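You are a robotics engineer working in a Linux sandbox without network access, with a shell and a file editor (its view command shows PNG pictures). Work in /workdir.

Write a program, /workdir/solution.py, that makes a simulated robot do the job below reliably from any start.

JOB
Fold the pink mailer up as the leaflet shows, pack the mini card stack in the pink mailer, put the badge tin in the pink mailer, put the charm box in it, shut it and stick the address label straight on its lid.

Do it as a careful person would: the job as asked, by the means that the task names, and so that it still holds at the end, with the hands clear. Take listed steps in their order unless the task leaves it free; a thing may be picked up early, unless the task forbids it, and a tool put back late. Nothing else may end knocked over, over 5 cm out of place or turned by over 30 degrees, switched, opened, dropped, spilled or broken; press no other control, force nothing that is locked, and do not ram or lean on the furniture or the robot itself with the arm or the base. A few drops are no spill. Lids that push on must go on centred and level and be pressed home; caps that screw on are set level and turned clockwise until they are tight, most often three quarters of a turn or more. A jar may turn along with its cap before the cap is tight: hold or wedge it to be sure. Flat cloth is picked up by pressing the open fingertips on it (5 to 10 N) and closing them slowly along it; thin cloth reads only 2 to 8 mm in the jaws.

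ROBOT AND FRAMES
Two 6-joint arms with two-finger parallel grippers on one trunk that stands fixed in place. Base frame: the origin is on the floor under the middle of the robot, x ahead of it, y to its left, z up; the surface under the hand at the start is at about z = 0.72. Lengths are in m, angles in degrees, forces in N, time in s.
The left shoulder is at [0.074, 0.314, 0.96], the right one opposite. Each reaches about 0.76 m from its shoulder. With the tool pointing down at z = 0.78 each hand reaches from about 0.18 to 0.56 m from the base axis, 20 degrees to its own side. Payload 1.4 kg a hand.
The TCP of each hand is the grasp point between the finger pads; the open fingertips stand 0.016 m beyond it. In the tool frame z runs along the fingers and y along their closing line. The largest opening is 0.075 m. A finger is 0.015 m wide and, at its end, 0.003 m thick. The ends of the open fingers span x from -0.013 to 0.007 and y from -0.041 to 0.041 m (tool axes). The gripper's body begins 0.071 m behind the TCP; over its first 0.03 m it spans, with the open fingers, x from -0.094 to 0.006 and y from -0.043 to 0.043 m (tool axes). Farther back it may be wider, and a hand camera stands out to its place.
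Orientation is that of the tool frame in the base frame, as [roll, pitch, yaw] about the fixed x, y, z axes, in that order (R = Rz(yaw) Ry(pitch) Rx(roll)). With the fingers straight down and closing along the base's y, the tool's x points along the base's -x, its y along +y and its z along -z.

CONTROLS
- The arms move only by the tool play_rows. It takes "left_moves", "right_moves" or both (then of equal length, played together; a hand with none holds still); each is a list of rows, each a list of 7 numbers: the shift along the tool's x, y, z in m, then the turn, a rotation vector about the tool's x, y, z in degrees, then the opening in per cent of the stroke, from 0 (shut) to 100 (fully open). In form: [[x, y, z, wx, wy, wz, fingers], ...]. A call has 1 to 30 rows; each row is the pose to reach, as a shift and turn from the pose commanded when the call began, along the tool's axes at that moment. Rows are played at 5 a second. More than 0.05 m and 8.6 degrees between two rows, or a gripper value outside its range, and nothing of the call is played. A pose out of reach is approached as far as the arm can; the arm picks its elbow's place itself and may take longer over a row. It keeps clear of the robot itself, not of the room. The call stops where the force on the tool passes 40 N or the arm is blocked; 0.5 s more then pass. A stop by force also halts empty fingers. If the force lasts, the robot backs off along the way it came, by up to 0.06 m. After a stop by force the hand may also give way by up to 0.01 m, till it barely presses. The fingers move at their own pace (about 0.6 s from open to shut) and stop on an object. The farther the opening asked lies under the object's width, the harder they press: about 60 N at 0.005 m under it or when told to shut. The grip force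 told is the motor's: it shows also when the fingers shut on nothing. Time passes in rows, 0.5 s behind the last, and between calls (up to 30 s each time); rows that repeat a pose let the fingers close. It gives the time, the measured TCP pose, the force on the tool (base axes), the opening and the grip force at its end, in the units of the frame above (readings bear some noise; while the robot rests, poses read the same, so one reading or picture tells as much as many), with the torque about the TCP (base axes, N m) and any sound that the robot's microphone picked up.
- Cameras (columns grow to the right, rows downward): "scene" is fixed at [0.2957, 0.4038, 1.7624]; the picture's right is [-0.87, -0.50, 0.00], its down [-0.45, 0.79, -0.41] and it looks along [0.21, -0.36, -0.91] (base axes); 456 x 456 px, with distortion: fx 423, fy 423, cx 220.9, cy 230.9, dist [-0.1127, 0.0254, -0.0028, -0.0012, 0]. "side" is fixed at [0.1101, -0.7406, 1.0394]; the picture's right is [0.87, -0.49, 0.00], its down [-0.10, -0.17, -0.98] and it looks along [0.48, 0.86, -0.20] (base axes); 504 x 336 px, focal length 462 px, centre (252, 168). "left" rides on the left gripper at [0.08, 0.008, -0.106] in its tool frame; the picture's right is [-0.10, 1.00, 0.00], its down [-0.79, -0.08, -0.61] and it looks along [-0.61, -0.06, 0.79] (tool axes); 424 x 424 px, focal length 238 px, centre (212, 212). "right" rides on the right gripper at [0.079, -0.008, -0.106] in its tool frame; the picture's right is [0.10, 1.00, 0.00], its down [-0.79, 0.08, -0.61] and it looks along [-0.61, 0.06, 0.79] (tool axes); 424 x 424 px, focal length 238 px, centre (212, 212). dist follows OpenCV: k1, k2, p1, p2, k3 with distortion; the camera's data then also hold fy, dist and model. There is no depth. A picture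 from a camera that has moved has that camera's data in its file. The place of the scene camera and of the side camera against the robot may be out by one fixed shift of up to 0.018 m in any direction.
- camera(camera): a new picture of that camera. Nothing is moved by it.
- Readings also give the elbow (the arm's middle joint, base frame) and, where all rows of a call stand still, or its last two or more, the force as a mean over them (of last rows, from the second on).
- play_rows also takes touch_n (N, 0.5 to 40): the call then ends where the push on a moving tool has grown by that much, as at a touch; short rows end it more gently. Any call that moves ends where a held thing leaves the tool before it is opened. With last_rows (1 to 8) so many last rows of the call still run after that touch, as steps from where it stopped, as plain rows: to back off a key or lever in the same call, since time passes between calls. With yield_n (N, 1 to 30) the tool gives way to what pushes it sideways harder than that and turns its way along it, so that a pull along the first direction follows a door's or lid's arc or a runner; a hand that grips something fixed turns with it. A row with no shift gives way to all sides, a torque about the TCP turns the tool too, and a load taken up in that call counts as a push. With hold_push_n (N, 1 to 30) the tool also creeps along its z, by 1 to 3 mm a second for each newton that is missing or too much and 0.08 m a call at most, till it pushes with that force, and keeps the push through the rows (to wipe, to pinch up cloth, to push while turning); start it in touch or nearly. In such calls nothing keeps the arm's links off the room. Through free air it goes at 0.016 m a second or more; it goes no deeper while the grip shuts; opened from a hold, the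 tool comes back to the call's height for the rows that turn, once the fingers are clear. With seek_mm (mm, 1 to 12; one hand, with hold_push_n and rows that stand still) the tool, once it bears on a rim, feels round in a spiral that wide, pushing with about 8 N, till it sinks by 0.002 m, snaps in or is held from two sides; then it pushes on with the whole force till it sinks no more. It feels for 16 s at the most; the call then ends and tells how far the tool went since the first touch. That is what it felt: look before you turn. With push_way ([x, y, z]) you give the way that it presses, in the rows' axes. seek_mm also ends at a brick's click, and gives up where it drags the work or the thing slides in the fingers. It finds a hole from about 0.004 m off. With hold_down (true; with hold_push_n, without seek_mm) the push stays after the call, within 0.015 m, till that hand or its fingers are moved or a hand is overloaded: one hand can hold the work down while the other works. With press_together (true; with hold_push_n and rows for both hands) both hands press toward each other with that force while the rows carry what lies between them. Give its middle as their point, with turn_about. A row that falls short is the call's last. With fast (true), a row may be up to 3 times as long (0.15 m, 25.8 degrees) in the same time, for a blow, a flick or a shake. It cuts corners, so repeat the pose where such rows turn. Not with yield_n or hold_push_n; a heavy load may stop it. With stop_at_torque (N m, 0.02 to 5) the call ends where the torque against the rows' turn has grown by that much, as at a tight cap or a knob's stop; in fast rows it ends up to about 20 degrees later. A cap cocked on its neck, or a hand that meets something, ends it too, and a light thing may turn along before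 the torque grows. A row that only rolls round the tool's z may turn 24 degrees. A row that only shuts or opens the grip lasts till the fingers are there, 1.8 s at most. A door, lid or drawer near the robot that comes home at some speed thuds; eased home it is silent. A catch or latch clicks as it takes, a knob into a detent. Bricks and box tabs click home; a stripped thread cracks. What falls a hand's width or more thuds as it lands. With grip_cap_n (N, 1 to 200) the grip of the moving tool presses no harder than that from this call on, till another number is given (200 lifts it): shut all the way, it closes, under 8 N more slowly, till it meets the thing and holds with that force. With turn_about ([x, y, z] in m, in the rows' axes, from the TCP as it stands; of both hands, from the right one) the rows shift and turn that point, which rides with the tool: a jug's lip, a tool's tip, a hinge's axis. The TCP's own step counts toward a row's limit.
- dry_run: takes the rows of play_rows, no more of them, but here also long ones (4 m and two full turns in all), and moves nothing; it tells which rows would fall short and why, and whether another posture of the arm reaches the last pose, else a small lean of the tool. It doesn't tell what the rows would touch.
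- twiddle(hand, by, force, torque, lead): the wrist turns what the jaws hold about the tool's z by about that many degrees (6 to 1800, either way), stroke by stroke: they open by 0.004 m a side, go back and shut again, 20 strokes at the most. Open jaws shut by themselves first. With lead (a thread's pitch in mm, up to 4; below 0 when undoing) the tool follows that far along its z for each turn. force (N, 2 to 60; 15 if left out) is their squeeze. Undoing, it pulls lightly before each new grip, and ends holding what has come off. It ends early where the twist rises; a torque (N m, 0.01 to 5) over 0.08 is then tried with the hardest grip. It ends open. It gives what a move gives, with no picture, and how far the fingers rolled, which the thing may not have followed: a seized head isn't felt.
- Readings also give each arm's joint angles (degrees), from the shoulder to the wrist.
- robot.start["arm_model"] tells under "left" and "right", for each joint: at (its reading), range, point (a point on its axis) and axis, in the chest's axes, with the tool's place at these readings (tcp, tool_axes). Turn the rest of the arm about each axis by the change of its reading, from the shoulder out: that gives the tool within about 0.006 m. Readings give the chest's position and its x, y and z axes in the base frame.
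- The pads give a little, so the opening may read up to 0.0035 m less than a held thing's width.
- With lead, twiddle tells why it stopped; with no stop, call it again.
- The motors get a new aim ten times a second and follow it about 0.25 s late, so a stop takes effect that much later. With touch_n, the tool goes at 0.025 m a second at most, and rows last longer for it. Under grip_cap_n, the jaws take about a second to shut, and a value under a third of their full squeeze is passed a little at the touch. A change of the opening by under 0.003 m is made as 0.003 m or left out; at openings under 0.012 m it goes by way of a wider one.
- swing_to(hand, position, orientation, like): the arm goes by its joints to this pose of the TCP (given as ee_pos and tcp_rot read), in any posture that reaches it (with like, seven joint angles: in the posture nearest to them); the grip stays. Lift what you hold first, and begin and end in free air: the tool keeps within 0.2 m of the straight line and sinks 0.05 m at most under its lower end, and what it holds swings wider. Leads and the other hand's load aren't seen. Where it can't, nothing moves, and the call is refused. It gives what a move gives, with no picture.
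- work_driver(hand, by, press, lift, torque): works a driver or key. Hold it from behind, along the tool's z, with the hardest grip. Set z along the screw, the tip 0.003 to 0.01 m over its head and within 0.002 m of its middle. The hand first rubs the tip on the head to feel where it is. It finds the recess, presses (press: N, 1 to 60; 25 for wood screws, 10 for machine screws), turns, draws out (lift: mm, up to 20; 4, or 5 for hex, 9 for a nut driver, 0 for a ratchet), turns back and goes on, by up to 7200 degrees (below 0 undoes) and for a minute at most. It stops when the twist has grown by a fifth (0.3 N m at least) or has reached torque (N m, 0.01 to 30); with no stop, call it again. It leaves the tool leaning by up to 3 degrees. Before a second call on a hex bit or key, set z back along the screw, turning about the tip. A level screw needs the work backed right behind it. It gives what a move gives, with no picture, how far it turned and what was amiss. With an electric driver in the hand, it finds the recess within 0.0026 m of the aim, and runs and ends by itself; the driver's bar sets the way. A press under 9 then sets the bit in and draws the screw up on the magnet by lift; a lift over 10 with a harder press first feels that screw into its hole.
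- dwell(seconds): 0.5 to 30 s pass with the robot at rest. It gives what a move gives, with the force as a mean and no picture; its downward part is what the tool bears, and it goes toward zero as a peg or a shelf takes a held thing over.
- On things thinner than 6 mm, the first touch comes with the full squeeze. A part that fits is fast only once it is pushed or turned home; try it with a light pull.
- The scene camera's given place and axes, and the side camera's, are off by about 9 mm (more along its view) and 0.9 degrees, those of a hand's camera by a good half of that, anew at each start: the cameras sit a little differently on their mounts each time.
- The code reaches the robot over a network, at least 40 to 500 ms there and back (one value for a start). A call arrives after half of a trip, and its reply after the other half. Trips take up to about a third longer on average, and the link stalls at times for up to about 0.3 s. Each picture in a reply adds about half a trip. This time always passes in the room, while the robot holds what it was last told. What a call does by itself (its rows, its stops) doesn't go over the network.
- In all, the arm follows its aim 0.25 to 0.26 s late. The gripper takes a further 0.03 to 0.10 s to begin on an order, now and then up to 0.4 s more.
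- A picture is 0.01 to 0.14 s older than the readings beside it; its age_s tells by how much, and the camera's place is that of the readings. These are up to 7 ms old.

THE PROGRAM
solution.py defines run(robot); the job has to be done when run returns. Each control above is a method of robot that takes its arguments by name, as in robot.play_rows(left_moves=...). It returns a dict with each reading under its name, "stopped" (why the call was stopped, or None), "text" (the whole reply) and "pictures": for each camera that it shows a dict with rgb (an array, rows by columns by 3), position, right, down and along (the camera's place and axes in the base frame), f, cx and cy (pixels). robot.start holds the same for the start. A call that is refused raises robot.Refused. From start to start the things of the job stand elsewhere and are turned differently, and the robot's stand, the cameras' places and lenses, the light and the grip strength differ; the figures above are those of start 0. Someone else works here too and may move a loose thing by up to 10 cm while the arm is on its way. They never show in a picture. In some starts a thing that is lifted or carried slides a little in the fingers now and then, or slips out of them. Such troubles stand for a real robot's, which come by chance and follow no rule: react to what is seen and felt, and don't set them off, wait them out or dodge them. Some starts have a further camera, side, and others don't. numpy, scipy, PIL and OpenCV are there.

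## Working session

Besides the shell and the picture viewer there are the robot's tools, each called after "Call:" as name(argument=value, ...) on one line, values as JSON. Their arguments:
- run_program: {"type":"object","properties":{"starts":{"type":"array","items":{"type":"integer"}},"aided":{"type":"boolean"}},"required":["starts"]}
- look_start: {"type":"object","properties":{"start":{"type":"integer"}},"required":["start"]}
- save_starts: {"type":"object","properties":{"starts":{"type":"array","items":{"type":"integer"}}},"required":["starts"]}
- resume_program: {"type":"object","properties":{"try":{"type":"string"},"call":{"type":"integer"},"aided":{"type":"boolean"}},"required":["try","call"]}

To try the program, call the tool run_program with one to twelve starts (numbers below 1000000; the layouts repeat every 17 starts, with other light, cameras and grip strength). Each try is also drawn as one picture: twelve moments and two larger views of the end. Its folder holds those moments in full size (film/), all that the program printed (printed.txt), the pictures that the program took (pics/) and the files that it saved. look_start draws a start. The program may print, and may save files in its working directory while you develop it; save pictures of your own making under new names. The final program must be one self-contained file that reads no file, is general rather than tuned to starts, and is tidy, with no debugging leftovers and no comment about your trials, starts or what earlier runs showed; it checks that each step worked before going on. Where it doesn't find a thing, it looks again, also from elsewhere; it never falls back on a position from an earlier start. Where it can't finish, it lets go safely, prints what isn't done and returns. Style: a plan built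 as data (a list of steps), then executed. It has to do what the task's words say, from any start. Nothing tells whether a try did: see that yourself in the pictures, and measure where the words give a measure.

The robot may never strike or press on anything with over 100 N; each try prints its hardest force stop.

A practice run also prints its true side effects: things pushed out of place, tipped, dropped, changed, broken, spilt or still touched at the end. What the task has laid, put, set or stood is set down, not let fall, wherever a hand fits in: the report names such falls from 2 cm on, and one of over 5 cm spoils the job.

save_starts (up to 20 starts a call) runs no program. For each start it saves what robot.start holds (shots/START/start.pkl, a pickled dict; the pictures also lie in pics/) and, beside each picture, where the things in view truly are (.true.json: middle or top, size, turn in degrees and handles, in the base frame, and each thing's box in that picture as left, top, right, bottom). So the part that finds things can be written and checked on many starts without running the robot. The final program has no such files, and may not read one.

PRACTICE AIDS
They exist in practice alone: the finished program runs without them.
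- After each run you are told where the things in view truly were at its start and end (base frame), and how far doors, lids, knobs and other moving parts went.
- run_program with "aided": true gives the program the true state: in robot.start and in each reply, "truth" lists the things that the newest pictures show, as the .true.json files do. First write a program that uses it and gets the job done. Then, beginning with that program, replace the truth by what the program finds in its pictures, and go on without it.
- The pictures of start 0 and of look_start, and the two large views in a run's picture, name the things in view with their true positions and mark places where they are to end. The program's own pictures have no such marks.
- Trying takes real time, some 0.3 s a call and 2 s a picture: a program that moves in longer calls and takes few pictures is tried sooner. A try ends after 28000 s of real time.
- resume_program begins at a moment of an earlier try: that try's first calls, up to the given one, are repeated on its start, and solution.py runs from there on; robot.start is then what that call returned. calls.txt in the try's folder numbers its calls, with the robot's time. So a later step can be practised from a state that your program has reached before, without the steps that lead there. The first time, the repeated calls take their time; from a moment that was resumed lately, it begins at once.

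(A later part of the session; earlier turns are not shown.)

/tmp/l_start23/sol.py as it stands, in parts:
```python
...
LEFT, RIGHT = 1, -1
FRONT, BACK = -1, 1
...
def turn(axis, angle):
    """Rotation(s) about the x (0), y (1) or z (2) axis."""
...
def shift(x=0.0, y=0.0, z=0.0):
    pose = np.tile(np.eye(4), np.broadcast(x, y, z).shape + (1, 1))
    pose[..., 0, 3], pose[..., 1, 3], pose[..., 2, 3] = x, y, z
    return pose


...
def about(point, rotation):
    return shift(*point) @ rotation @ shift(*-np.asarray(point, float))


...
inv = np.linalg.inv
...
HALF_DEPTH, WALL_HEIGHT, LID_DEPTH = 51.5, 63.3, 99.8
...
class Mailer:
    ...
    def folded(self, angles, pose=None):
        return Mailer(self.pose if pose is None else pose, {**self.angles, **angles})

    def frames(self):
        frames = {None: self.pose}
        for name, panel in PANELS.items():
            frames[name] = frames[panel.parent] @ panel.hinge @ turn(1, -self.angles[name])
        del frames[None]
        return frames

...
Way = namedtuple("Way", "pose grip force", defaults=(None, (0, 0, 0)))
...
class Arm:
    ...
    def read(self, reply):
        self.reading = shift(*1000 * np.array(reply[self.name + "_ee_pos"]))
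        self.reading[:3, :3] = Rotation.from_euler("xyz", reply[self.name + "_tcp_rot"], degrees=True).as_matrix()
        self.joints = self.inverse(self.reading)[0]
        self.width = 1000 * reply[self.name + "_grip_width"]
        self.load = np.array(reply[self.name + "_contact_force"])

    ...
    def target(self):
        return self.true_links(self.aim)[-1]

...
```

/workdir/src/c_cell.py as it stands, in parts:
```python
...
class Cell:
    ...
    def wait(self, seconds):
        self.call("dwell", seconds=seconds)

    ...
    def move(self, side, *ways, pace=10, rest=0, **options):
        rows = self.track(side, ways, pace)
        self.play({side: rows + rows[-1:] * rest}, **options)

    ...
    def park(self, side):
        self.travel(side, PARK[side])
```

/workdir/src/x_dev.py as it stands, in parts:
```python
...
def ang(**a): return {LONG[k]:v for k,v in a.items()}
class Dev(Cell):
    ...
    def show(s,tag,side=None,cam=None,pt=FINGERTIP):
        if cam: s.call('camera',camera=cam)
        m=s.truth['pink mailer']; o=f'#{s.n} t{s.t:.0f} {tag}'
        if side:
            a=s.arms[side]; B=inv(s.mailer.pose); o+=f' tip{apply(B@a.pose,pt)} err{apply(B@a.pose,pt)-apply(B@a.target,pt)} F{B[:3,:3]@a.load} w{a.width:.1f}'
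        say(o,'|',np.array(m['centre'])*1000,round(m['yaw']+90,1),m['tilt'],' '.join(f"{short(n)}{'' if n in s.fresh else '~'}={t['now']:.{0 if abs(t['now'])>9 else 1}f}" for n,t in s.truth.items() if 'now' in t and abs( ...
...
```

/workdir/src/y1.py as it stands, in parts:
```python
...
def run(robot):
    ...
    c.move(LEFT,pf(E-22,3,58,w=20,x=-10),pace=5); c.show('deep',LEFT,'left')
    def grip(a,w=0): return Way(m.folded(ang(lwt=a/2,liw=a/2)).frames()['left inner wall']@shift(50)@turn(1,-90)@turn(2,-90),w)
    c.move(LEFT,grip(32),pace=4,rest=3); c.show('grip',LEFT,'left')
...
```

```bash
cd /workdir && cat dev/sim.py dev/loc2.py dev/mk2.py
```

```text
"""Local stand-in for the robot: my own rough model, for trying paths before the real simulator."""
import numpy as np, mujoco as mj, pickle, json, glob, cv2, sys, os, copy
from scipy.spatial.transform import Rotation as Rot
from scipy.spatial import ConvexHull
HERE=os.path.dirname(os.path.abspath(__file__))
exec(open(HERE+'/lib0.py').read().split('class Bot')[0]); exec(open(HERE+'/kin.py').read())
KP=np.array([80,80,80,20,20,20.]); KV=np.array([5,5,5,1.5,1.5,1.5]); DEAD=np.array([.27,.68,.42,.4,.5,.4])
T=0.0029; H=('left','right'); DT=0.002
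f=lambda v:' '.join('%.6g'%x for x in np.ravel(v))
def quat(R): return f(np.roll(Rot.from_matrix(R).as_quat(),1))
def truth_of(s):
    D={}
    for p in glob.glob(f'{HERE}/../shots/{s}/pics/*.true.json'):
        d=json.load(open(p))
        for t in (d if isinstance(d,list) else d.get('things',d)): D[t['name']]=t
    return D
def rect(a0,a1,w): return [(a0,-w),(a1,-w),(a1,w),(a0,w)]
# name: parent, hinge place in parent (u,v), turn of u axis, outline (u out from hinge, v along it) in mm, hinge length
def panels():
    P={'base':(None,(0,0),0,rect(-51.5,51.5,88.2),0)}
    P['front wall']=('base',(-51.5,0),180,rect(0,62.5,84.9),170)
    P['back wall']=('base',(51.5,0),0,rect(0,63.3,84.9),170)
    P['lid']=('back wall',(63.3,0),0,rect(0,99.8,77.3),154)
    P['tuck flap']=('lid',(99.8,0),0,[(0,-72.5),(38.5,-72.5),(50.5,-67.5),(55.5,-55.5),(55.5,55.5),(50.5,67.5),(38.5,72.5),(0,72.5)],148)
    for n,s in(('left',1),('right',-1)):
        ear=[(0,3.3),(43,3.3),(47,7),(47,44.8),(21.2,59.7),(0,59.7)]
        P[n+' front ear']=('front wall',(0,-s*84.9),-s*90,[(u,s*v) for u,v in ear],58)
        P[n+' back ear']=('back wall',(0,s*84.9),s*90,[(u,-s*v) for u,v in ear],58)
        P[n+' outer wall']=('base',(0,s*88.25),s*90,rect(0,63,53),103)
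        P[n+' wall top']=(n+' outer wall',(63,0),0,rect(0,7,49),100)
        P[n+' inner wall']=(n+' wall top',(7,0),0,[(0,-49),(60.4,-46),(60.4,46),(0,49)],96)
        P[n+' lid wing']=('lid',(0,s*77.3),s*90,[(u,-s*v) for u,v in[(0,.8),(12,5.4),(24,11.2),(38,23.6),(53.4,43.6),(53.4,73.3),(0,92.5)]],93)
    return P
PAN=panels()
def finger(sg):
    a=[(x,sg*y,0.016-h) for h,x,y in[(0,-.005,0),(0,.007,0),(0,-.005,.003),(0,.007,.003),(.041,-.031,0),(.041,-.031,.006),(.041,.007,0),(.041,.007,.0145)]]
    b=[(x,sg*y,0.016-h) for h,x,y in[(.041,-.031,0),(.041,-.031,.006),(.041,.007,0),(.041,.007,.0145),(.06,-.084,0),(.06,-.084,.005),(.07,-.094,0),(.07,-.094,.006),(.07,.007,0),(.07,.007,.022)]]
    return a,b
def hands_model(ch,h):
    """Capsules (link index, a, b, radius) in the model's reference posture."""
    p=ch.pt; t=lambda *v: ch.tcp+ch.R0@A(*v); up=np.cross(ch.ax[2],p[3]-p[2]); up/=np.linalg.norm(up); up*=np.sign(up[2]); cy=.008 if h=='left' else -.008
    return [(1,p[1],p[2],.036),(2,p[2]+0.03*up,p[3],.033),(3,p[3]-.012*ch.ax[3],p[3]+.012*ch.ax[3],.033),(3,p[4]-.012*ch.ax[4],p[4]+.01*ch.ax[4],.031),(4,t(-.044,0,-.2),t(-.044,0,-.15),.03),(5,t(-.044,0,-.15),t(-.044,0,-.105),.03),(5,t(-.02,cy,-.125),t(.07,cy,-.112),.005),(5,t(.08,cy,-.106),t(.088,cy,-.115),.014)]
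class Refused(Exception): pass
class Sim:
    Refused=Refused
    def __init__(s,layout=6,pose=None,err=0,seed=0,mu_table=0.6,mu_card=0.4,mu_finger=1.0,items=True):
        s.S0=S=pickle.load(open(f'{HERE}/../shots/{layout}/start.pkl','rb')); s.T0=TR=truth_of(layout); s.rng=np.random.default_rng(seed)
        s.ch={h:Chain(S['arm_model'][h],np.array(S['chest position'])) for h in H}
        m=TR['pink mailer']; x,y,az=pose or (m['centre'][0],m['centre'][1],m['yaw']+90)
        meshes=[]; s.col={}
        def mesh(n,v): meshes.append(f'<mesh name="{n}" vertex="{f(v)}"/>'); return n
        def body(n):
            par,(u,v),tn,poly,L=PAN[n]; k=n.replace(' ','_')
            g=mesh(k,[(a/1e3,b/1e3,z) for a,b in poly for z in(-T/2,T/2)])
            kids=''.join(body(c) for c in PAN if PAN[c][0]==n)
            geo=f'<geom name="{k}" class="card" type="mesh" mesh="{g}"/>'
            if len(poly)==4 and 'inner' not in n: geo=f'<geom name="{k}" class="card" type="box" pos="{(poly[0][0]+poly[1][0])/2e3} 0 0" size="{(poly[1][0]-poly[0][0])/2e3} {poly[2][1]/1e3} {T/2}"/>'
            if par is None: return f'<body name="{k}" pos="{x} {y} {0.72+T/2}" euler="0 0 {az}"><freejoint name="box"/>{geo}{kids}</body>'
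            K=0.0017*57.3*L/100
            return f'<body name="{k}" pos="{u/1e3} {v/1e3} 0" euler="0 0 {tn}"><joint name="{k}" axis="0 -1 0" range="-30 174" stiffness="{K}" damping="{K*0.02}" frictionloss="{K/57.3}" armature="1e-5" solreffriction="0.004 1" solimpfriction="0.99 0.999 0.001"/>{geo}{kids}</body>'
        arms=''; act=''; eq=''
        for h in H:
            ch=s.ch[h]; caps=hands_model(ch,h); o=''; prev=np.zeros(3)
            for i in range(6):
                o+=f'<body name="{h}{i}" pos="{f(ch.pt[i]-prev)}" gravcomp="1"><inertial pos="{f((ch.pt[min(i+1,5)]-ch.pt[i])/2)}" mass="{[.2,1.3,.9,.45,.35,.4][i]}" diaginertia=".002 .002 .002"/><joint name="{h}{i}" axis="{f(ch.ax[i])}" armature="{.032 if i<3 else .004}" frictionloss="{KP[i]*np.radians(DEAD[i])}" solimpfriction="0.99 0.999 0.001" solreffriction="0.004 1"/>'
                for j,(k,a,b,r) in enumerate(caps):
                    if k==i: o+=f'<geom name="{h}_cap{j}" class="arm" type="capsule" fromto="{f(a-ch.pt[i])} {f(b-ch.pt[i])}" size="{r}"/>'
                prev=ch.pt[i]; act+=f'<position joint="{h}{i}" kp="{KP[i]}" kv="{KV[i]}"/>'
            o+=f'<body name="{h}_tool" pos="{f(ch.tcp-prev)}" quat="{quat(ch.R0)}" gravcomp="1"><inertial pos="-.04 0 -.08" mass=".1" diaginertia="1e-4 1e-4 1e-4"/><geom name="{h}_rail" class="arm" type="mesh" mesh="{mesh(h+"rail",[(a,b,c) for a in(-.094,.006) for b in(-.043,.043) for c in(-.054,-.084)])}"/>'
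            for sg in(1,-1):
                o+=f'<body name="{h}_f{sg}" gravcomp="1"><inertial pos="0 0 -.03" mass=".07" diaginertia="5e-5 5e-5 5e-5"/><joint name="{h}_f{sg}" type="slide" axis="0 {sg} 0" range="0 .0375" armature=".5"/>'+''.join(f'<geom name="{h}_f{sg}_{j}" class="arm" type="mesh" mesh="{mesh(f"{h}f{sg}{j}",v)}"/>' for j,v in enumerate(finger(sg)))+'</body>'
            arms+=o+'</body>'*7
            eq+=f'<joint joint1="{h}_f1" joint2="{h}_f-1" solref=".004 1" solimp=".99 .999 .001"/>'
        for h in H: act+=f'<position name="{h}g" joint="{h}_f1" kp="48000" kv="400" forcerange="-120 120"/>'
        room='<geom name="table" class="room" type="box" pos=".65 0 .7" size=".6 .9 .02" rgba=".72 .6 .42 1"/><geom name="beam" class="room" type="box" pos=".055 0 .85" size=".11 .4 .025" rgba=".2 .2 .2 1"/>'
        if 'address label' in TR:
            l=TR['address label']; room+=f'<body pos="{f(l["centre"][:2])} .757" euler="0 0 {l["yaw"]+90}"><geom name="feeder" class="room" type="box" pos=".044 0 0" size=".06 .059 .037" rgba=".2 .22 .25 1"/><geom name="label" class="room" type="box" pos="0 0 .038" size=".039 .027 .0005" rgba="1 1 1 1"/></body>'
        s.items=[]
        for n,c in(('mini card stack','.9 .9 .85'),('badge tin','.9 .75 .1'),('charm box','.4 .2 .6')):
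            if items and n in TR:
                t=TR[n]; z=np.array(t['size'])/2; s.items.append(n)
                g=f'type="cylinder" size="{z[0]} {z[2]}"' if 'tin' in n else f'type="box" size="{f(z)}"'
                room+=f'<geom class="room" type="box" pos="{f(t["centre"][:2])} .723" euler="0 0 {t["yaw"]}" size=".055 .05 .003" rgba=".15 .25 .45 1"/><body name="{n}" pos="{f(t["centre"])}" euler="0 0 {t["yaw"]}"><freejoint/><geom name="{n}" {g} mass=".04" contype="2" conaffinity="7" friction="{mu_card}" rgba="{c} 1"/></body>'
        xml=f'''<mujoco><option timestep="{DT}" integrator="implicitfast" cone="elliptic" impratio="20"><flag multiccd="enable"/></option>
        <default><geom solref=".004 1" solimp=".98 .999 .0005" condim="3"/>
        <default class="card"><geom density="110" contype="2" conaffinity="7" friction="{mu_card}" rgba=".88 .6 .7 1"/></default>
        <default class="room"><geom contype="1" conaffinity="6" friction="{mu_table}"/></default>
        <default class="arm"><geom contype="4" conaffinity="3" friction="{mu_finger} .005" condim="4" mass="0" rgba=".25 .25 .27 1"/></default></default>
        <worldbody>{room}{body('base')}{arms}</worldbody><asset>{''.join(meshes)}</asset><equality>{eq}</equality><actuator>{act}</actuator></mujoco>'''
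        s.m=M=mj.MjModel.from_xml_string(xml); s.d=D=mj.MjData(M)
        s.hn=[n for n in PAN if n!='base']; s.hq=np.array([M.joint(n.replace(' ','_')).qposadr[0] for n in s.hn]); s.rest=np.zeros(len(s.hn))
        s.qa={h:np.array([M.joint(f'{h}{i}').qposadr[0] for i in range(6)]) for h in H}
        s.off={h:s.rng.normal(size=6)*err*A(.3,.4,.6,1.2,1.2,1.5) for h in H}
        s.aim={h:s.ch[h].at.copy() for h in H}; s.flt={h:s.aim[h].copy() for h in H}; s.cmd={h:s.ch[h].fk(s.aim[h]) for h in H}; s.g={h:100. for h in H}; s.gf=dict(s.g); s.cap={h:60 for h in H}
        for h in H:
            D.qpos[s.qa[h]]=np.radians(s.off[h])
            for sg in(1,-1): D.joint(f'{h}_f{sg}').qpos=.0375
        s.latched=set(); s.hits={}; s.n=0; s.film=[]; s.filming=0; s.near={}; s.verbose=True; s.polys=None
        s.cams={c:{k:v for k,v in S['pictures'][c].items() if k!='rgb'} for c in('scene','side') if c in S['pictures']}
        s.step(0.1); s.start=s.reply(); s.start['arm_model']=S['arm_model']
    # state
    def snap(s): return pickle.dumps(({k:getattr(s,k) for k in('rest','aim','flt','cmd','g','gf','cap','latched','n')},s.d.qpos.copy(),s.d.qvel.copy(),s.d.time))
    def load(s,b):
        k,q,v,t=pickle.loads(b); s.__dict__.update(k); s.d.qpos[:]=q; s.d.qvel[:]=v; s.d.time=t; s.m.qpos_spring[s.hq]=np.radians(s.rest); mj.mj_forward(s.m,s.d); s.step(.02); s.start=s.reply(); s.start['arm_model']=s.S0['arm_model']
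    def set(s,**a):
        for n,v in a.items():
            i=[''.join(w[0] for w in x.split()) for x in s.hn].index(n); s.rest[i]=v; s.d.qpos[s.hq[i]]=np.radians(v)
        s.m.qpos_spring[s.hq]=np.radians(s.rest); mj.mj_forward(s.m,s.d)
    def q(s,h): return np.degrees(s.d.qpos[s.qa[h]])+s.ch[h].at-s.off[h]
    def ang(s): return dict(zip(s.hn,np.degrees(s.d.qpos[s.hq])))
    def step(s,t):
        M,D=s.m,s.d
        for _ in range(int(round(t/.02))):
            for k,h in enumerate(H):
                s.flt[h]+=(s.aim[h]-s.flt[h])*.12; D.ctrl[6*k:6*k+6]=np.radians(s.flt[h]-s.ch[h].at+s.off[h])
                s.gf[h]+=np.clip(s.g[h]-s.gf[h],-3.4,3.4); D.ctrl[12+k]=s.gf[h]*.000375-(.003 if s.gf[h]<.5 else 0); M.actuator_forcerange[12+k,0]=-2*s.cap[h]
            th=np.degrees(D.qpos[s.hq]); r=s.rest
            r[:]=np.maximum(r,np.where(th>7,.5*(th-7),-99)); r+=np.maximum(0,np.where(th>7,.68*(th-7),-99)-r)*.02/11; r[:]=np.minimum(r,th+21)
            for n in('left','right'):
                i=[s.hn.index(n+x) for x in(' outer wall',' wall top',' inner wall')]
                if n not in s.latched and abs(th[i[0]]-90)<8 and th[i].sum()>266: s.latched.add(n); s.sound='click'
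                if n in s.latched: r[i]=90
            M.qpos_spring[s.hq]=np.radians(r); mj.mj_step(M,D,10)
            for g1,g2 in D.contact.geom[:D.ncon]:
                if M.geom_contype[g1]==4 or M.geom_contype[g2]==4:
                    a,b=(g1,g2) if M.geom_contype[g1]==4 else (g2,g1); s.hits[(M.geom(a).name,M.geom(b).name or 'mat')]=1
            if s.filming and int(D.time/s.filming+1e-6)!=int((D.time-.02)/s.filming+1e-6): s.film.append(s.view())
    def wrench(s,h):
        J=s.ch[h].fk(s.q(h),True)[2]; return -np.linalg.lstsq(J.T,KP*np.radians(s.flt[h]-s.q(h)),rcond=1e-3)[0]
    def clearance(s):
        M=s.m; G={h:[i for i in range(M.ngeom) if M.geom(i).name.startswith(h) and M.geom_contype[i]==4] for h in H}; best=(1,'','')
        pairs=[(a,b) for a in G['left'] for b in G['right']]+[(a,M.geom('beam').id) for h in H for a in G[h] if 'cap0' not in M.geom(a).name]
        for a,b in pairs:
            if np.linalg.norm(s.d.geom_xpos[a]-s.d.geom_xpos[b])-M.geom_rbound[a]-M.geom_rbound[b]>.06: continue
            d=mj.mj_geomDistance(M,s.d,a,b,.1,None)
            if d<best[0]: best=(round(d,3),M.geom(a).name,M.geom(b).name)
        return best
    def truth(s):
        D=s.d; o=[]
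        for n,k in[('pink mailer','base')]+[(n,n) for n in s.items]:
            b=D.body(k); R=b.xmat.reshape(3,3); o.append({'name':n,'centre':b.xpos.round(4).tolist(),'yaw':round(np.degrees(np.arctan2(R[1,0],R[0,0]))-(90 if k=='base' else 0),1),'tilt':round(np.degrees(np.arccos(min(1,R[2,2]))),1),'size':s.T0[n]['size']})
        for n,a in s.ang().items():
            b=D.body(n.replace(' ','_')); o.append({'name':'pink mailer '+n,'now':round(a,1),'pivot':b.xpos.round(4).tolist(),'axis':(-b.xmat.reshape(3,3)[:,1]).round(3).tolist(),'centre':b.xipos.round(4).tolist()})
        if 'address label' in s.T0: o.append(s.T0['address label'])
        return o
    def reply(s,stopped=None):
        r={'stopped':stopped,'text':'','time_s':round(s.d.time,1),'pictures':{},'truth':s.truth(),'chest position':s.S0['chest position'],'chest axes':s.S0['chest axes']}
        for k,h in enumerate(H):
            q=s.q(h); p,R=s.ch[h].fk(q); w=s.wrench(h)+s.rng.normal(size=6)*A(.5,.5,.5,.02,.02,.02)
            r.update({h+'_ee_pos':p.round(4).tolist(),h+'_tcp_rot':np.round(rpy_of(R),1).tolist(),h+'_contact_force':w[:3].round(1).tolist(),h+'_wrist_torque':w[3:].round(2).tolist(),h+'_grip_width':round(2*s.d.joint(h+'_f1').qpos[0],4),h+'_finger_force':round(abs(s.d.actuator_force[12+k])/2,1),h+'_joint angles':np.insert(q,2,0).round(1).tolist()})
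        if s.__dict__.pop('sound',None): r['sound']='a click'
        return r
    def done(s,stopped=None):
        s.n+=1; return s.reply(stopped)
    def note(s,*a):
        if s.verbose: print('   [sim #%d]'%(s.n+1),*a)
    def check(s):
        c=s.clearance()
        if c[0]<s.near.get('d',1): s.near={'d':c[0],'who':c[1:],'call':s.n+1}
    def play_rows(s,left_moves=None,right_moves=None,fast=False,grip_cap_n=None,touch_n=None):
        rows={h:np.array(v,float) for h,v in zip(H,(left_moves,right_moves)) if v}; n=len(next(iter(rows.values()))); lim=3 if fast else 1
        for h,v in rows.items():
            w=np.vstack([np.zeros(7),v]); dr=[np.degrees((Rot.from_rotvec(np.radians(a[3:6])).inv()*Rot.from_rotvec(np.radians(b[3:6]))).magnitude()) for a,b in zip(w,w[1:])]
            if len(v)!=n or n>30 or np.linalg.norm(np.diff(w[:,:3],axis=0),axis=1).max()>.05*lim or max(dr)>8.6*lim or v[:,6].min()<0 or v[:,6].max()>100: raise Refused('bad rows')
            if grip_cap_n: s.cap[h]=min(60,grip_cap_n)
        s.step(.2); c0=dict(s.cmd); F0={h:s.wrench(h)[:3] for h in rows}; stopped=None; short=None
        for i in range(n):
            qs={}
            for h,v in rows.items():
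                p=c0[h][0]+c0[h][1]@v[i,:3]; R=c0[h][1]@fromrv(v[i,3:6]); q,e=s.ch[h].ik(p,R,s.aim[h])
                if e>3e-3 and not short: short=f'{h} row {i+1} short {e:.3f} q {q.round(0)}'; s.note(short)
                qs[h]=(s.aim[h],q); s.cmd[h]=(p,R); s.g[h]=v[i,6]
            for a in(.5,1):
                for h,(q0,q1) in qs.items(): s.aim[h]=q0+a*(q1-q0)
                s.step(.1)
                for h in rows:
                    if np.linalg.norm(s.wrench(h)[:3])>40 or touch_n and np.linalg.norm(s.wrench(h)[:3]-F0[h])>touch_n: stopped='force on '+h
                if stopped: break
            s.check()
            if stopped:
                for h in rows: s.aim[h]=s.q(h); s.cmd[h]=s.ch[h].fk(s.aim[h])
                break
        s.step(.5); r=s.done(stopped)
        if short: r['fell short']=short
        return r
    def swing_to(s,hand,position,orientation,like=None):
        p,R=np.array(position),R_of(orientation); q,e=s.ch[hand].ik(p,R,s.aim[hand] if like is None else np.array(like)[[0,1,3,4,5,6]])
        if e>2e-3: q,e=s.ch[hand].ik(p,R)
        if e>2e-3: raise Refused(f'no way there {e:.3f} {q.round(0)}')
        q0=s.aim[hand]; n=int(np.abs(q-q0).max()/5)+5
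        for i in range(1,n+1): s.aim[hand]=q0+(q-q0)*(1-np.cos(np.pi*i/n))/2; s.step(.1); s.check()
        s.cmd[hand]=(p,R); s.step(.5); return s.done()
    def dwell(s,seconds): s.step(seconds); return s.done()
    def cam(s,c,true=True):
        if c not in H: return s.cams[c]
        sg=1 if c=='left' else -1; b=s.d.body(c+'_tool'); p,R=(b.xpos,b.xmat.reshape(3,3)) if true else s.ch[c].fk(s.q(c))
        z=A(-.607,-.06*sg,.792); z/=np.linalg.norm(z); x=A(-.1*sg,1,0); x-=z*(x@z); x/=np.linalg.norm(x)
        return dict(position=p+R@A(.0795,.008*sg,-.106),right=R@x,down=R@np.cross(z,x),along=R@z,f=238,cx=212,cy=212)
    def camera(s,camera):
        s.step(.2); r=s.done()
        if getattr(s,'render',False):
            size={'scene':(456,456),'side':(504,336)}.get(camera,(424,424)); r['pictures'][camera]=dict(s.cam(camera,False),rgb=s.draw(s.cam(camera),size,skip=camera+'_cap'))
        else: r['pictures'][camera]=s.cam(camera,False)
        return r
    # drawing
    def shapes(s):
        M=s.m; s.polys=[]
        for i in range(M.ngeom):
            z=M.geom_size[i]; t=M.geom_type[i]; ring=lambda r,h,n=10:[(r*np.cos(a),r*np.sin(a),h) for a in np.arange(n)*2*np.pi/n]
            if t==6: v=np.array([(a,b,c) for a in(-1,1) for b in(-1,1) for c in(-1,1)])*z
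            elif t==5: v=np.array(ring(z[0],z[1],20)+ring(z[0],-z[1],20))
            elif t==3: v=np.array(ring(z[0],z[1]+z[0]*.3,8)+ring(z[0],-z[1]-z[0]*.3,8)+ring(z[0]*.5,z[1]+z[0],8)+ring(z[0]*.5,-z[1]-z[0],8))
            else: k=M.geom_dataid[i]; v=M.mesh_vert[M.mesh_vertadr[k]:][:M.mesh_vertnum[k]].astype(float)
            F=[]
            for e in np.unique(ConvexHull(v).equations.round(4),axis=0):
                w=v[np.abs(v@e[:3]+e[3])<1e-4]
                if len(w)<3: continue
                c=w-w.mean(0); a=c[0]/np.linalg.norm(c[0]); F.append((e[:3],w[np.argsort(np.arctan2(c@np.cross(e[:3],a),c@a))]))
            s.polys.append(F)
    def draw(s,c,size,skip='zzz',edges=False):
        if s.polys is None: s.shapes()
        W,Hh=size; im=np.full((Hh,W,3),90,'uint8'); zb=np.zeros((Hh,W),'float32'); C=np.array([c['right'],c['down'],c['along']],float); o=np.array(c['position'])
        for i,F in enumerate(s.polys):
            nm=s.m.geom(i).name
            if nm.startswith(skip) or(edges and(nm=='beam' or nm[-4:] in('cap0','cap1'))): continue
            R=s.d.geom_xmat[i].reshape(3,3); t=C@(s.d.geom_xpos[i]-o); CR=C@R; col=s.m.geom_rgba[i,:3]*255
            if edges and s.m.geom_contype[i]==4: col=A(90,120,170) if nm.startswith('left') else A(90,160,110)
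            for nrm,w in F:
                v=w@CR.T+t; n=CR@nrm; d=n@v[0]
                if d>=-1e-6 or v[:,2].max()<.02: continue
                if v[:,2].min()<.02:
                    u=[]
                    for a,b in zip(v,np.roll(v,-1,0)):
                        if a[2]>=.02: u.append(a)
                        if(a[2]<.02)!=(b[2]<.02): u.append(a+(b-a)*(.02-a[2])/(b[2]-a[2]))
                    v=np.array(u)
                uv=v[:,:2]/v[:,2:]*c['f']+(c['cx'],c['cy']); x0,y0=np.clip(np.floor(uv.min(0)),0,size).astype(int); x1,y1=np.clip(np.ceil(uv.max(0))+1,0,size).astype(int)
                if x1<=x0 or y1<=y0: continue
                mk=np.zeros((y1-y0,x1-x0),'uint8'); pts=np.round((uv-(x0,y0))*16).astype('int32'); cv2.fillConvexPoly(mk,pts,1,8,4)
                if edges or s.m.geom_contype[i]==2: cv2.polylines(mk,[pts],True,2,1,8,4)
                iz=np.clip(((np.arange(x0,x1)-c['cx'])[None]*n[0]/c['f']+(np.arange(y0,y1)-c['cy'])[:,None]*n[1]/c['f']+n[2])/d,1/v[:,2].max(),1/v[:,2].min())
                k=(mk>0)&(iz>zb[y0:y1,x0:x1]); zb[y0:y1,x0:x1][k]=iz[k]; sh=col*(.72+.28*((R@nrm)@A(-.35,-.3,.88)))
                im[y0:y1,x0:x1][k]=sh; im[y0:y1,x0:x1][k&(mk==2)]=sh*(.5 if edges else .9)
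        return im
    eye=(-150,35,.62); focus=(0,0,.06); vsize=(330,270)
    def view(s,eye=None,focus=None):
        az,el,dist=eye or s.eye; z=-(rot('z',az)@rot('y',-el))[:,0]; x=np.cross(z,A(0,0,1)); x/=np.linalg.norm(x); b=s.d.body('base').xpos
        t=A(b[0],b[1],.72)+(focus or s.focus); W,Hh=s.vsize
        im=s.draw(dict(position=t-dist*z,right=x,down=np.cross(z,x),along=z,f=W*1.5,cx=W/2,cy=Hh/2),s.vsize,edges=True)
        cv2.putText(im,'#%d %.1fs'%(s.n+1,s.d.time),(3,12),0,.4,(255,255,0)); return im
    def sheet(s,path,ims=None,cols=4,most=16):
        ims=ims or s.film
        if len(ims)>most: ims=[ims[int(round(i))] for i in np.linspace(0,len(ims)-1,most)]
        ims=list(ims)+[ims[0]*0]*(-len(ims)%cols); cv2.imwrite(path,np.vstack([np.hstack(ims[i:i+cols]) for i in range(0,len(ims),cols)])[...,::-1])
if __name__=='__main__':
    import time
    s=Sim(6); t=time.time(); s.dwell(2); print(time.time()-t, sum(s.m.body(n.replace(' ','_')).mass[0] for n in PAN))
    a=s.view((-150,50,.9)); s.set(fw=90,bw=90,rfe=90,rbe=90,lfe=80,lbe=70,row=90,rwt=90,riw=90,low=30,lwt=30,liw=30,rlw=90,llw=90,tf=100); s.step(.5); t=time.time()
    s.sheet(HERE+'/../v/a.png',[a,s.view(),s.view((-90,10,.9)),s.view((180,85,.6))]); print(time.time()-t, {k:round(v) for k,v in s.ang().items()})
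"""python3 dev/loc2.py START file... [k=v]: run src on the mock; film -> v/a.png"""
import sys,os; sys.path.insert(0,os.path.dirname(__file__))
from sim import *
from mk2 import source
def program(start,*files):
    os.makedirs('/tmp/l_start%s'%start,exist_ok=True); os.chdir('/tmp/l_start%s'%start)
    G={'__name__':'sol'}; open('sol.py','w').write(source(files)); exec(compile(source(files),'/tmp/l_start%s/sol.py'%start,'exec'),G); G['say']=print; return G
def report(s): print('near',s.near,'hits',sorted(set((a[0]+a.split('_',1)[1],b) for a,b in s.hits if not(a.split('_')[1][0]=='f' and a[-1]=='0' and b.replace('_',' ') in list(PAN)+['table']))))
if __name__=='__main__':
    kw={a.split('=')[0]:eval(a.split('=')[1]) for a in sys.argv if '=' in a}; film=kw.pop('film',1); eye=kw.pop('eye',None); win=kw.pop('win',None); over=kw.pop('G',{})
    s=Sim(int(sys.argv[1])%17,**kw); G=program(sys.argv[1],*[a for a in sys.argv[2:] if '=' not in a]); G.update(over); s.filming=film
    if eye: s.eye=eye
    try: G['run'](s)
    finally:
        report(s)
        if s.film: s.sheet(HERE+'/../v/a.png',s.film[int(win[0]/film):int(win[1]/film)] if win else None)
import sys,os
d=os.path.dirname(os.path.abspath(__file__))+'/../src/'
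def source(extra): return '\n\n'.join(open(d+f).read() for f in sorted(x for x in os.listdir(d) if x[0]<'x' and x.endswith('.py'))+list(extra))
if __name__=='__main__': open(d+'../solution.py','w').write(source(sys.argv[1:]))
```

View /workdir/start0/pics/000_scene.png

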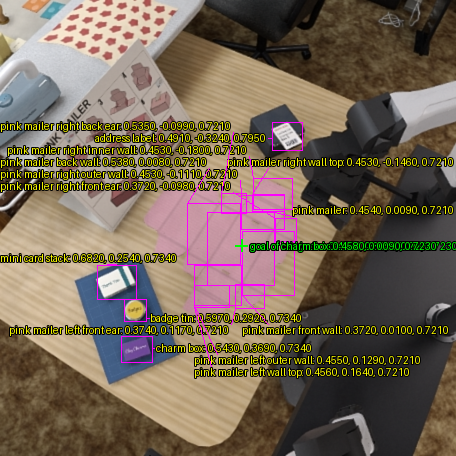

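```bash
cd /workdir && sed -i 's/@turn(1,-90)@turn(2,-90),w)/@turn(1,-90)@turn(2,90),w)/' src/y1.py && time python3 dev/loc2.py 6 x_dev.py y1.py film=2 "eye=(-200,25,.7)" 2>&1 | tail -30
```

```text
A
   chose right: fin -60 toward 100 lean 30 room 17 {}
#4 t8 hold tip[  0.2 -21.6   5.8] err[ 0.2 -1.6  2.8] F[-4.  -5.6 21.8] w-2.8 | [379.1  35.2 721.4] -8.0 0.0 
#7 t13 down tip[-26.5 232.9   0.2] err[-2.5  0.3  0.2] F[0.3 1.6 5.2] w-2.8 | [379.1  35.2 721.4] -8.0 0.0 
#8 t14 in tip[-25.5 220.7   0.1] err[-1.5  2.1  0.1] F[2.1 6.1 2.2] w-2.8 | [379.2  35.2 721.4] -8.0 0.0 
#10 t16 flick tip[-24.1 230.5   7.2] err[-0.1 -0.1  0.2] F[-4.9 -1.4  2.9] w-2.8 | [379.2  35.2 721.4] -8.0 0.0 liw=0.5
#11 t18 in2 tip[-23.9 220.2   0.5] err[0.1 4.6 0.5] F[ 5.2  7.9 -1.8] w-2.8 | [379.2  35.2 721.4] -8.0 0.0 
#13 t20 up tip[-23.8 214.2  27.5] err[0.2 3.6 1.5] F[-4.9  0.3  4.4] w-2.8 | [379.2  35.2 721.4] -8.0 0.0 lwt=9.0 liw=17
#15 t22 off tip[-24.  238.4  50.1] err[ 0.  -0.2  0.1] F[ 0.5 -1.9 -3.1] w-2.8 | [379.2  35.2 721.4] -8.0 0.0 lwt=1.3 liw=5.3
#19 t28 down2 tip[-23.6 232.   -0. ] err[ 0.4  0.4 -0. ] F[-3.7 -0.5  4.5] w40.0 | [379.2  35.3 721.4] -8.0 0.0 lwt=0.9 liw=4.9
#21 t30 in2 tip[-23.2 213.   -0. ] err[ 0.8  0.4 -0. ] F[ 5.5  7.1 -2.2] w40.0 | [379.2  35.3 721.4] -8.0 0.0 lwt=1.6 liw=5.5
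#23 t32 deep tip[-10.2 189.7  14.1] err[-0.2  0.   0.1] F[-6.9 -3.2  2.4] w20.0 | [379.3  35.3 721.4] -8.0 0.0 low=3.3 lwt=3.6 liw=7.5
#25 t34 grip tip[ -0.5 183.5  25.8] err[ 0.5 -3.3  4.3] F[ 0.1 -0.5  1.1] w2.3 | [389.6  21.5 721.4] -6.3 0.0 fw=0.5 l=-0.6 lwt=13 liw=18
#27 t36 turn tip[ -0.8 160.2  46.3] err[ 0.2 -8.4  8.8] F[ 6.7 -0.7  3.1] w2.3 | [388.   18.9 721.4] -6.2 0.0 lwt=16 liw=52 rfe=0.6
near {'d': 0.1, 'who': ('left_cap1', 'beam'), 'call': 1} hits []
Traceback (most recent call last):
  File "/workdir/dev/loc2.py", line 13, in <module>
    try: G['run'](s)
         ~~~~~~~~^^^
  File "/tmp/l_start6/sol.py", line 604, in run
    c.move(LEFT,*[rock(end,a,a/10) for a in np.linspace(0,top,6)]); c.wait(4); c.show('rock',LEFT,'scene'); c.show('',None,'side' if 'side' in robot.start['pictures'] else 'right')
    ~~~~~~^^^^^^^^^^^^^^^^^^^^^^^^^^^^^^^^^^^^^^^^^^^^^^^^^^^^^^^^
  File "/tmp/l_start6/sol.py", line 415, in move
    rows = self.track(side, ways, pace)
  File "/tmp/l_start6/sol.py", line 409, in track
    raise Trouble(f"the {arm.name} hand cannot reach along its way")
sol.Trouble: the left hand cannot reach along its way
real	0m10.974s
user	0m10.786s
sys	0m0.172s
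```

View /workdir/v/a.png

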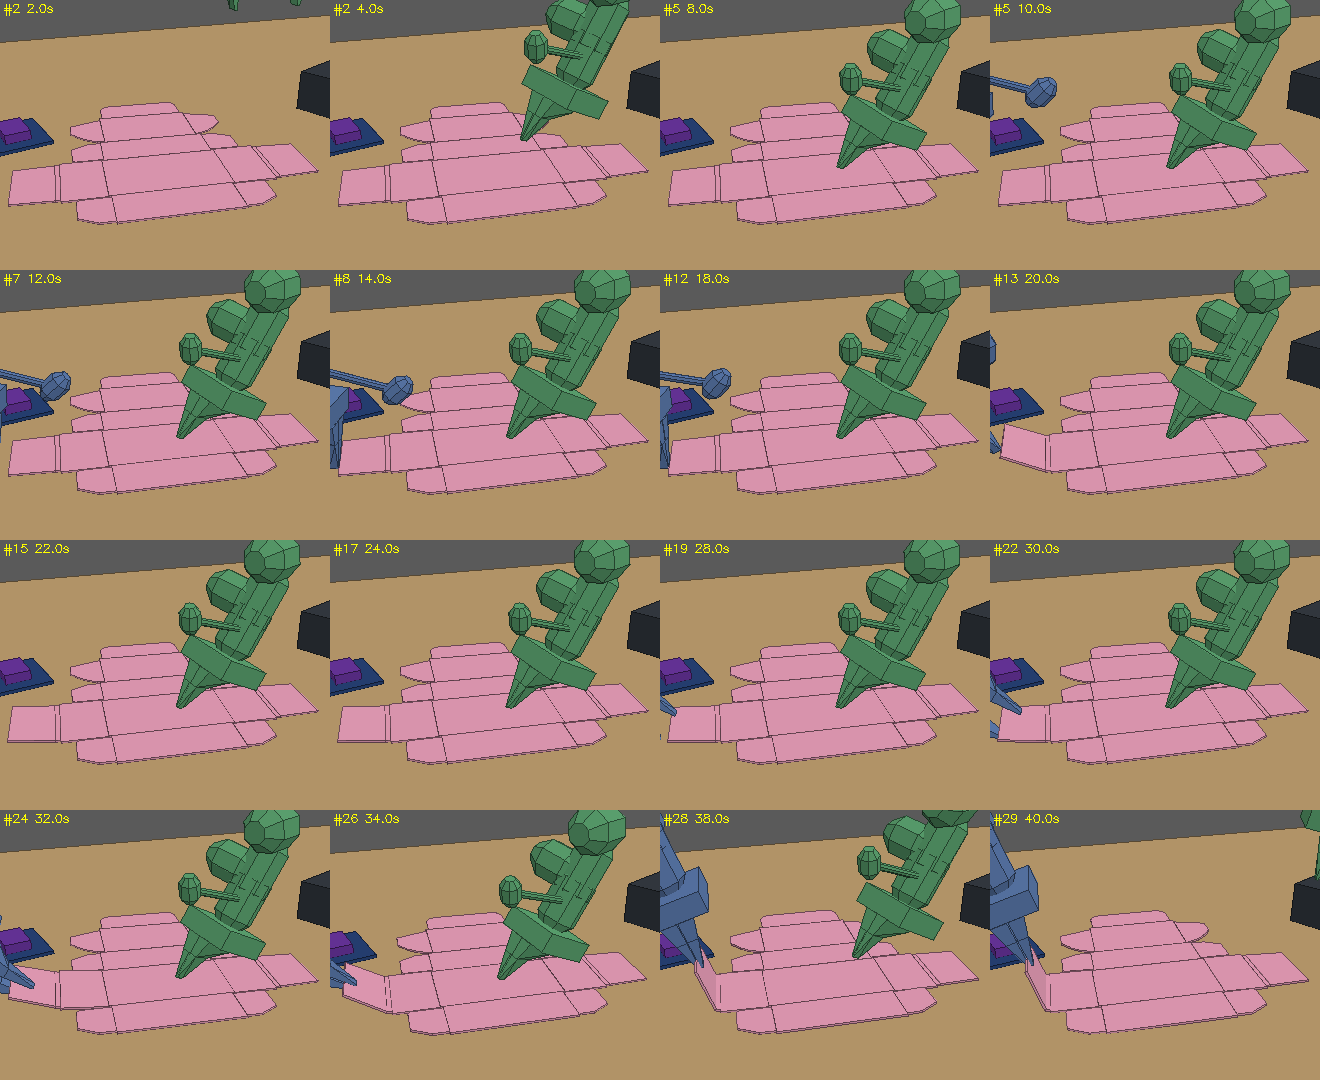

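```bash
cd /workdir && python3 - <<'E'
s=open('src/y1.py').read()
i=s.index("    def grip(a,w=0)")
s=s[:i]+'''    def grip(a,w=0,tilt=0): return Way(c.mailer.folded(ang(lwt=a/2,liw=a/2)).frames()['left inner wall']@shift(46)@turn(2,tilt)@turn(1,-90)@turn(2,90),w)
    c.move(LEFT,grip(32,12),pace=4); c.move(LEFT,*[grip(a,10) for a in (45,58,75)]); c.show('turn',LEFT,'left')
    c.move(RIGHT,Way(None),Way(c.arms[RIGHT].target@shift(z=-45))); c.park(RIGHT)
    def rock(end,a,dz=0): return Way(B@shift(z=-dz)@about((end*HALF_DEPTH,0,0),turn(1,end*a))@inv(B)@g)
    for end,top,tilt in((BACK,48,45),(FRONT,35,5)):
        c.move(LEFT,grip(75,10,tilt)); c.move(LEFT,Way(None,0),rest=2); g=c.arms[LEFT].target; c.show('grip',LEFT)
        c.move(LEFT,*[rock(end,a,a*DZ) for a in np.linspace(0,top,6)]); c.wait(3); c.show('rock',LEFT,'scene'); c.show('',None,'side' if 'side' in robot.start['pictures'] else 'right')
        c.move(LEFT,*[rock(end,a) for a in np.linspace(top,0,6)]); c.move(LEFT,Way(None,10),rest=1); c.show('back',LEFT,'scene')
    c.move(LEFT,Way(None,30),rest=2); c.move(LEFT,Way(c.arms[LEFT].target@shift(z=-50))); c.show('free',LEFT,'left'); c.show('',None,'scene')
DZ=.1
'''
open('src/y1.py','w').write(s)
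E
python3 dev/loc2.py 6 x_dev.py y1.py film=1.2 "eye=(-230,20,.7)" "win=(32,70)" 2>&1 | tail -13
```

```text
#23 t32 deep tip[-10.2 189.7  14.1] err[-0.2  0.   0.1] F[-6.9 -3.2  2.4] w20.0 | [379.3  35.3 721.4] -8.0 0.0 low=3.3 lwt=3.6 liw=7.5
#26 t35 turn tip[ -0.6 166.   35.2] err[0.4 1.4 0.5] F[ 7.   2.3 -0.9] w10.0 | [379.3  35.3 721.4] -8.0 0.0 low=12 lwt=27 liw=27
#30 t44 grip tip[ 11.9 165.5  39.5] err[ 1.3 -0.1  0.9] F[0.6 1.4 3.8] w2.2 | [382.4  36.6 721.8] -7.6 0.1 lbe=0.5 low=6.4 lwt=32 liw=37
#33 t50 rock tip[ 55.1 164.5  54.4] err[ 2.3 -1.1  2.9] F[-8.4 -1.1  1.5] w2.4 | [405.3  32.  760.2] -8.3 46.6 fw=-0.5 bw=46 l=1.3 low=0.9 lwt=34 liw=40 row=-0.5 rwt=-0.5
#34 t51  | [405.3  32.  760.2] -8.3 46.6 bw=46 l=1.2 low=1.0 lwt=34 liw=40 row=-0.5
#37 t55 back tip[ 10.5 165.9  38.7] err[-0.1  0.3  0.1] F[0.5 2.4 5.6] w10.0 | [389.4  31.5 723.1] -4.4 1.8 bw=16 l=-3.1 low=11 lwt=26 liw=29
#39 t58 grip tip[  0.3 163.6  36.3] err[-0.1 -0.9  1.5] F[-3.6  0.6  1.9] w2.4 | [350.   44.4 743.6] -14.3 20.9 fw=-0.8 bw=21 lbe=1.6 low=5.2 lwt=33 liw=38 llw=0.9 rwt=-0.9 riw=-0.8
#42 t63 rock tip[-27.8 164.5  57.4] err[ 1.1 -0.1  2.7] F[ 1.7  1.1 -1.3] w2.4 | [305.4  59.8 729.8] -17.4 4.6 fw=-0.6 bw=17 l=-2.7 low=17 lwt=28 liw=31 rbe=1.5 row=3.2
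#43 t63  | [303.8  59.5 730.8] -17.6 4.8 fw=-0.6 bw=16 l=-2.9 low=16 lwt=28 liw=32 rbe=3.5 row=2.0
#46 t66 back tip[  0.4 162.5  35.7] err[-0. -2.  1.] F[-6.3 -0.8  2.2] w10.0 | [311.9  58.3 742.2] -22.8 23.2 fw=-0.6 bw=23 low=12 lwt=26 liw=29 rwt=-0.5
#49 t70 free tip[ -3.9 175.5  83.4] err[ 0.1 -1.9  0.5] F[-0.7 -2.2 -3.4] w30.0 | [308.1  57.1 739.5] -22.1 18.1 fw=-0.6 bw=18 l=-1.0 low=12 lwt=20 liw=23 rbe=0.6 row=1.1 rlw=0.7
#50 t70  | [308.   57.1 739.5] -22.1 18.1 fw=-0.6 bw=18 l=-1.0 low=12 lwt=20 liw=23 rbe=0.5 row=1.1 rlw=0.7
near {'d': 0.053, 'who': ('left_cap7', 'beam'), 'call': 44} hits [('lf-1_1', 'left_inner_wall'), ('lf1_1', 'left_inner_wall')]
```

View /workdir/v/a.png

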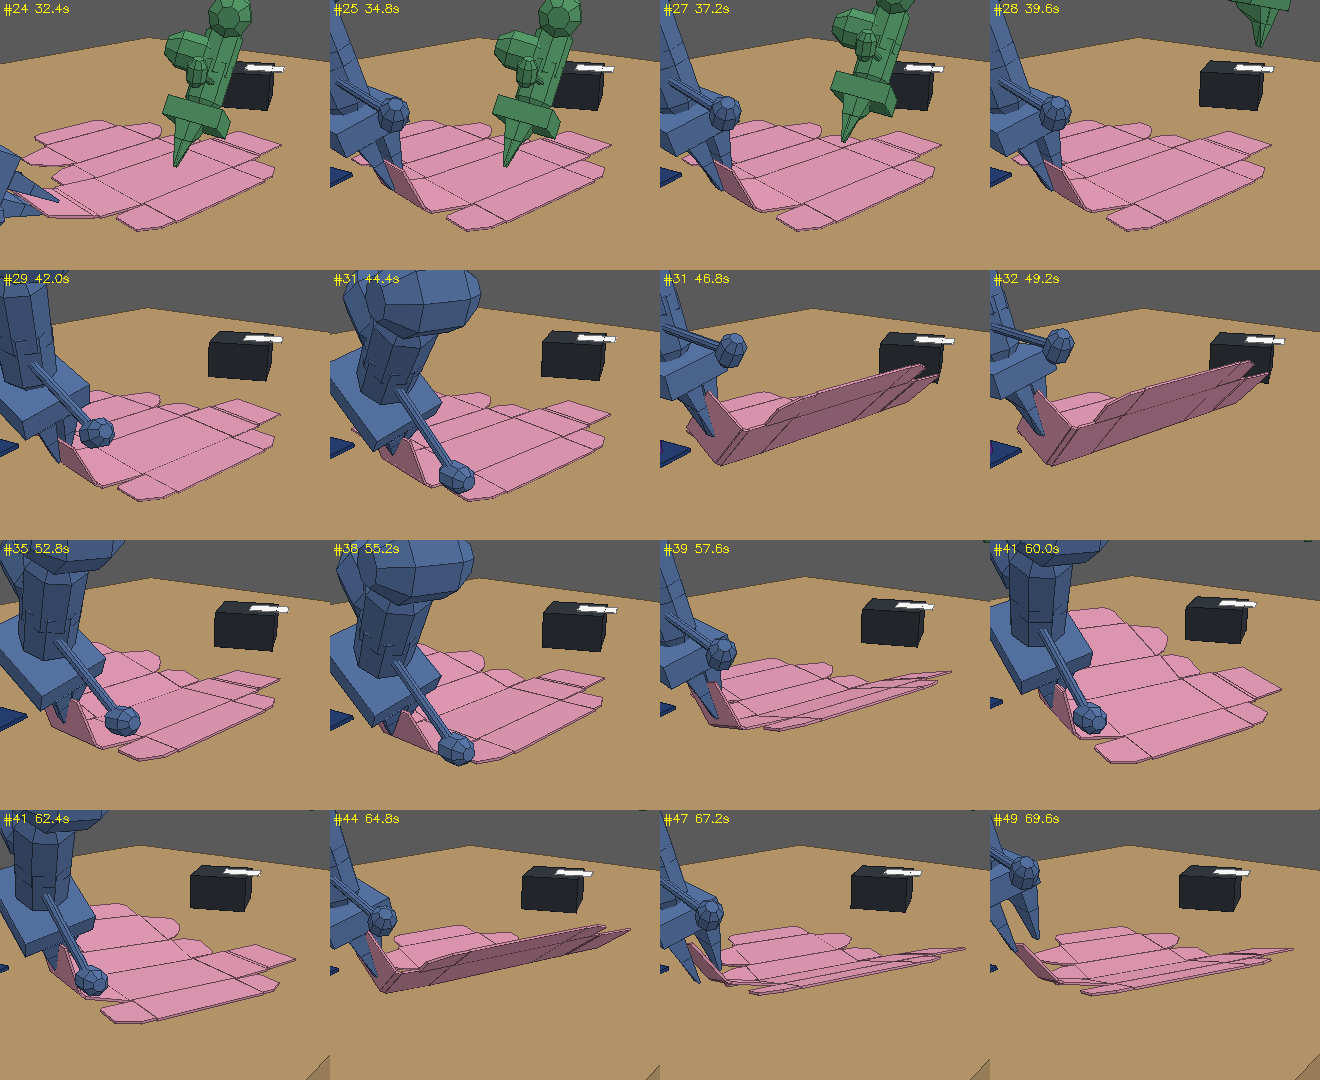

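```bash
cd /workdir && python3 - <<'E'
s=open('src/y1.py').read()
s=s.replace("((BACK,48,45),(FRONT,35,5))","((FRONT,33,0),(BACK,45,40))")
s=s.replace("c.move(LEFT,Way(None,10),rest=1); c.show('back',LEFT,'scene')","c.show('back',LEFT,'scene'); c.move(LEFT,Way(None,10),rest=1)")
open('src/y1.py','w').write(s)
E
python3 dev/loc2.py 6 x_dev.py y1.py film=1.2 "eye=(-230,20,.7)" "win=(32,70)" 2>&1 | tail -13; python3 dev/mk2.py x_dev.py y1.py
```

```text
#23 t32 deep tip[-10.2 189.7  14.1] err[-0.2  0.   0.1] F[-6.9 -3.2  2.4] w20.0 | [379.3  35.3 721.4] -8.0 0.0 low=3.3 lwt=3.6 liw=7.5
#26 t35 turn tip[ -0.6 166.   35.2] err[0.4 1.4 0.5] F[ 7.   2.3 -0.9] w10.0 | [379.3  35.3 721.4] -8.0 0.0 low=12 lwt=27 liw=27
#30 t43 grip tip[ -1.1 163.8  35.5] err[-0.1 -0.7  0.8] F[ 2.8  1.2 -1.6] w-1.7 | [379.1  34.8 722.5] -7.7 0.7 bw=0.8 lfe=1.6 low=4.1 lwt=33 liw=39 llw=1.2 rfe=1.0 rbe=0.8 row=-1.1
#33 t48 rock tip[-23.6 165.   59. ] err[4.4 0.4 5.7] F[0.6 1.  2.2] w-0.1 | [349.4  37.3 736.7] -12.5 15.3 fw=14 bw=-4.9 l=-2.2 lwt=34 liw=44 row=-1.1 rwt=-0.5 riw=-0.5
#34 t48  | [349.5  37.4 738.6] -12.5 15.8 fw=15 bw=-4.9 l=-2.2 lfe=1.3 lbe=-0.5 lwt=34 liw=45 rwt=-0.7 riw=-0.7
#36 t50 back tip[ 12.5 173.6  47.6] err[13.5  9.  12.8] F[-4.7  3.8  7.3] w1.5 | [380.5  42.  726.7] -9.0 5.3 fw=9.0 bw=5.1 lfe=-0.5 lbe=0.9 lwt=24 liw=53 llw=1.6 rwt=-0.5
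#39 t55 grip tip[ 10.8 165.9  38.9] err[1.3 0.5 1.2] F[ 4.   1.4 -3.6] w2.4 | [381.5  35.3 722.1] -7.2 0.5 fw=8.5 bw=-0.5 low=2.7 lwt=31 liw=42
#42 t61 rock tip[ 48.9 162.9  55.1] err[ 0.4 -2.4  3.2] F[-7.2  0.1  0.8] w2.1 | [396.7  29.9 757.4] -8.2 42.8 fw=8.9 bw=42 l=0.9 lwt=32 liw=43 rwt=-0.7 riw=-0.7
#43 t61  | [396.8  30.2 757.3] -8.2 42.7 fw=8.9 bw=42 l=1.3 low=0.5 lwt=32 liw=42 rwt=-0.7 riw=-0.7
#45 t64 back tip[  9.3 165.8  36.8] err[-0.3  0.4 -0.9] F[1.8 1.3 3.5] w2.4 | [383.6  34.8 723.4] -6.8 2.2 fw=8.8 bw=14 l=-2.6 lwt=30 liw=45
#49 t68 free tip[-22.5 175.   74.9] err[ 0.1 -0.2  0.2] F[ 4.8 -3.2 -4.7] w30.0 | [378.2  24.1 733.2] -1.3 12.9 fw=8.7 bw=14 l=-2.3 low=2.7 lwt=17 liw=26
#50 t69  | [378.2  24.1 733.2] -1.3 12.9 fw=8.7 bw=14 l=-2.3 low=2.7 lwt=17 liw=26
near {'d': 0.061, 'who': ('left_cap7', 'beam'), 'call': 48} hits [('lf-1_1', 'left_inner_wall'), ('lf1_1', 'left_inner_wall')]
```

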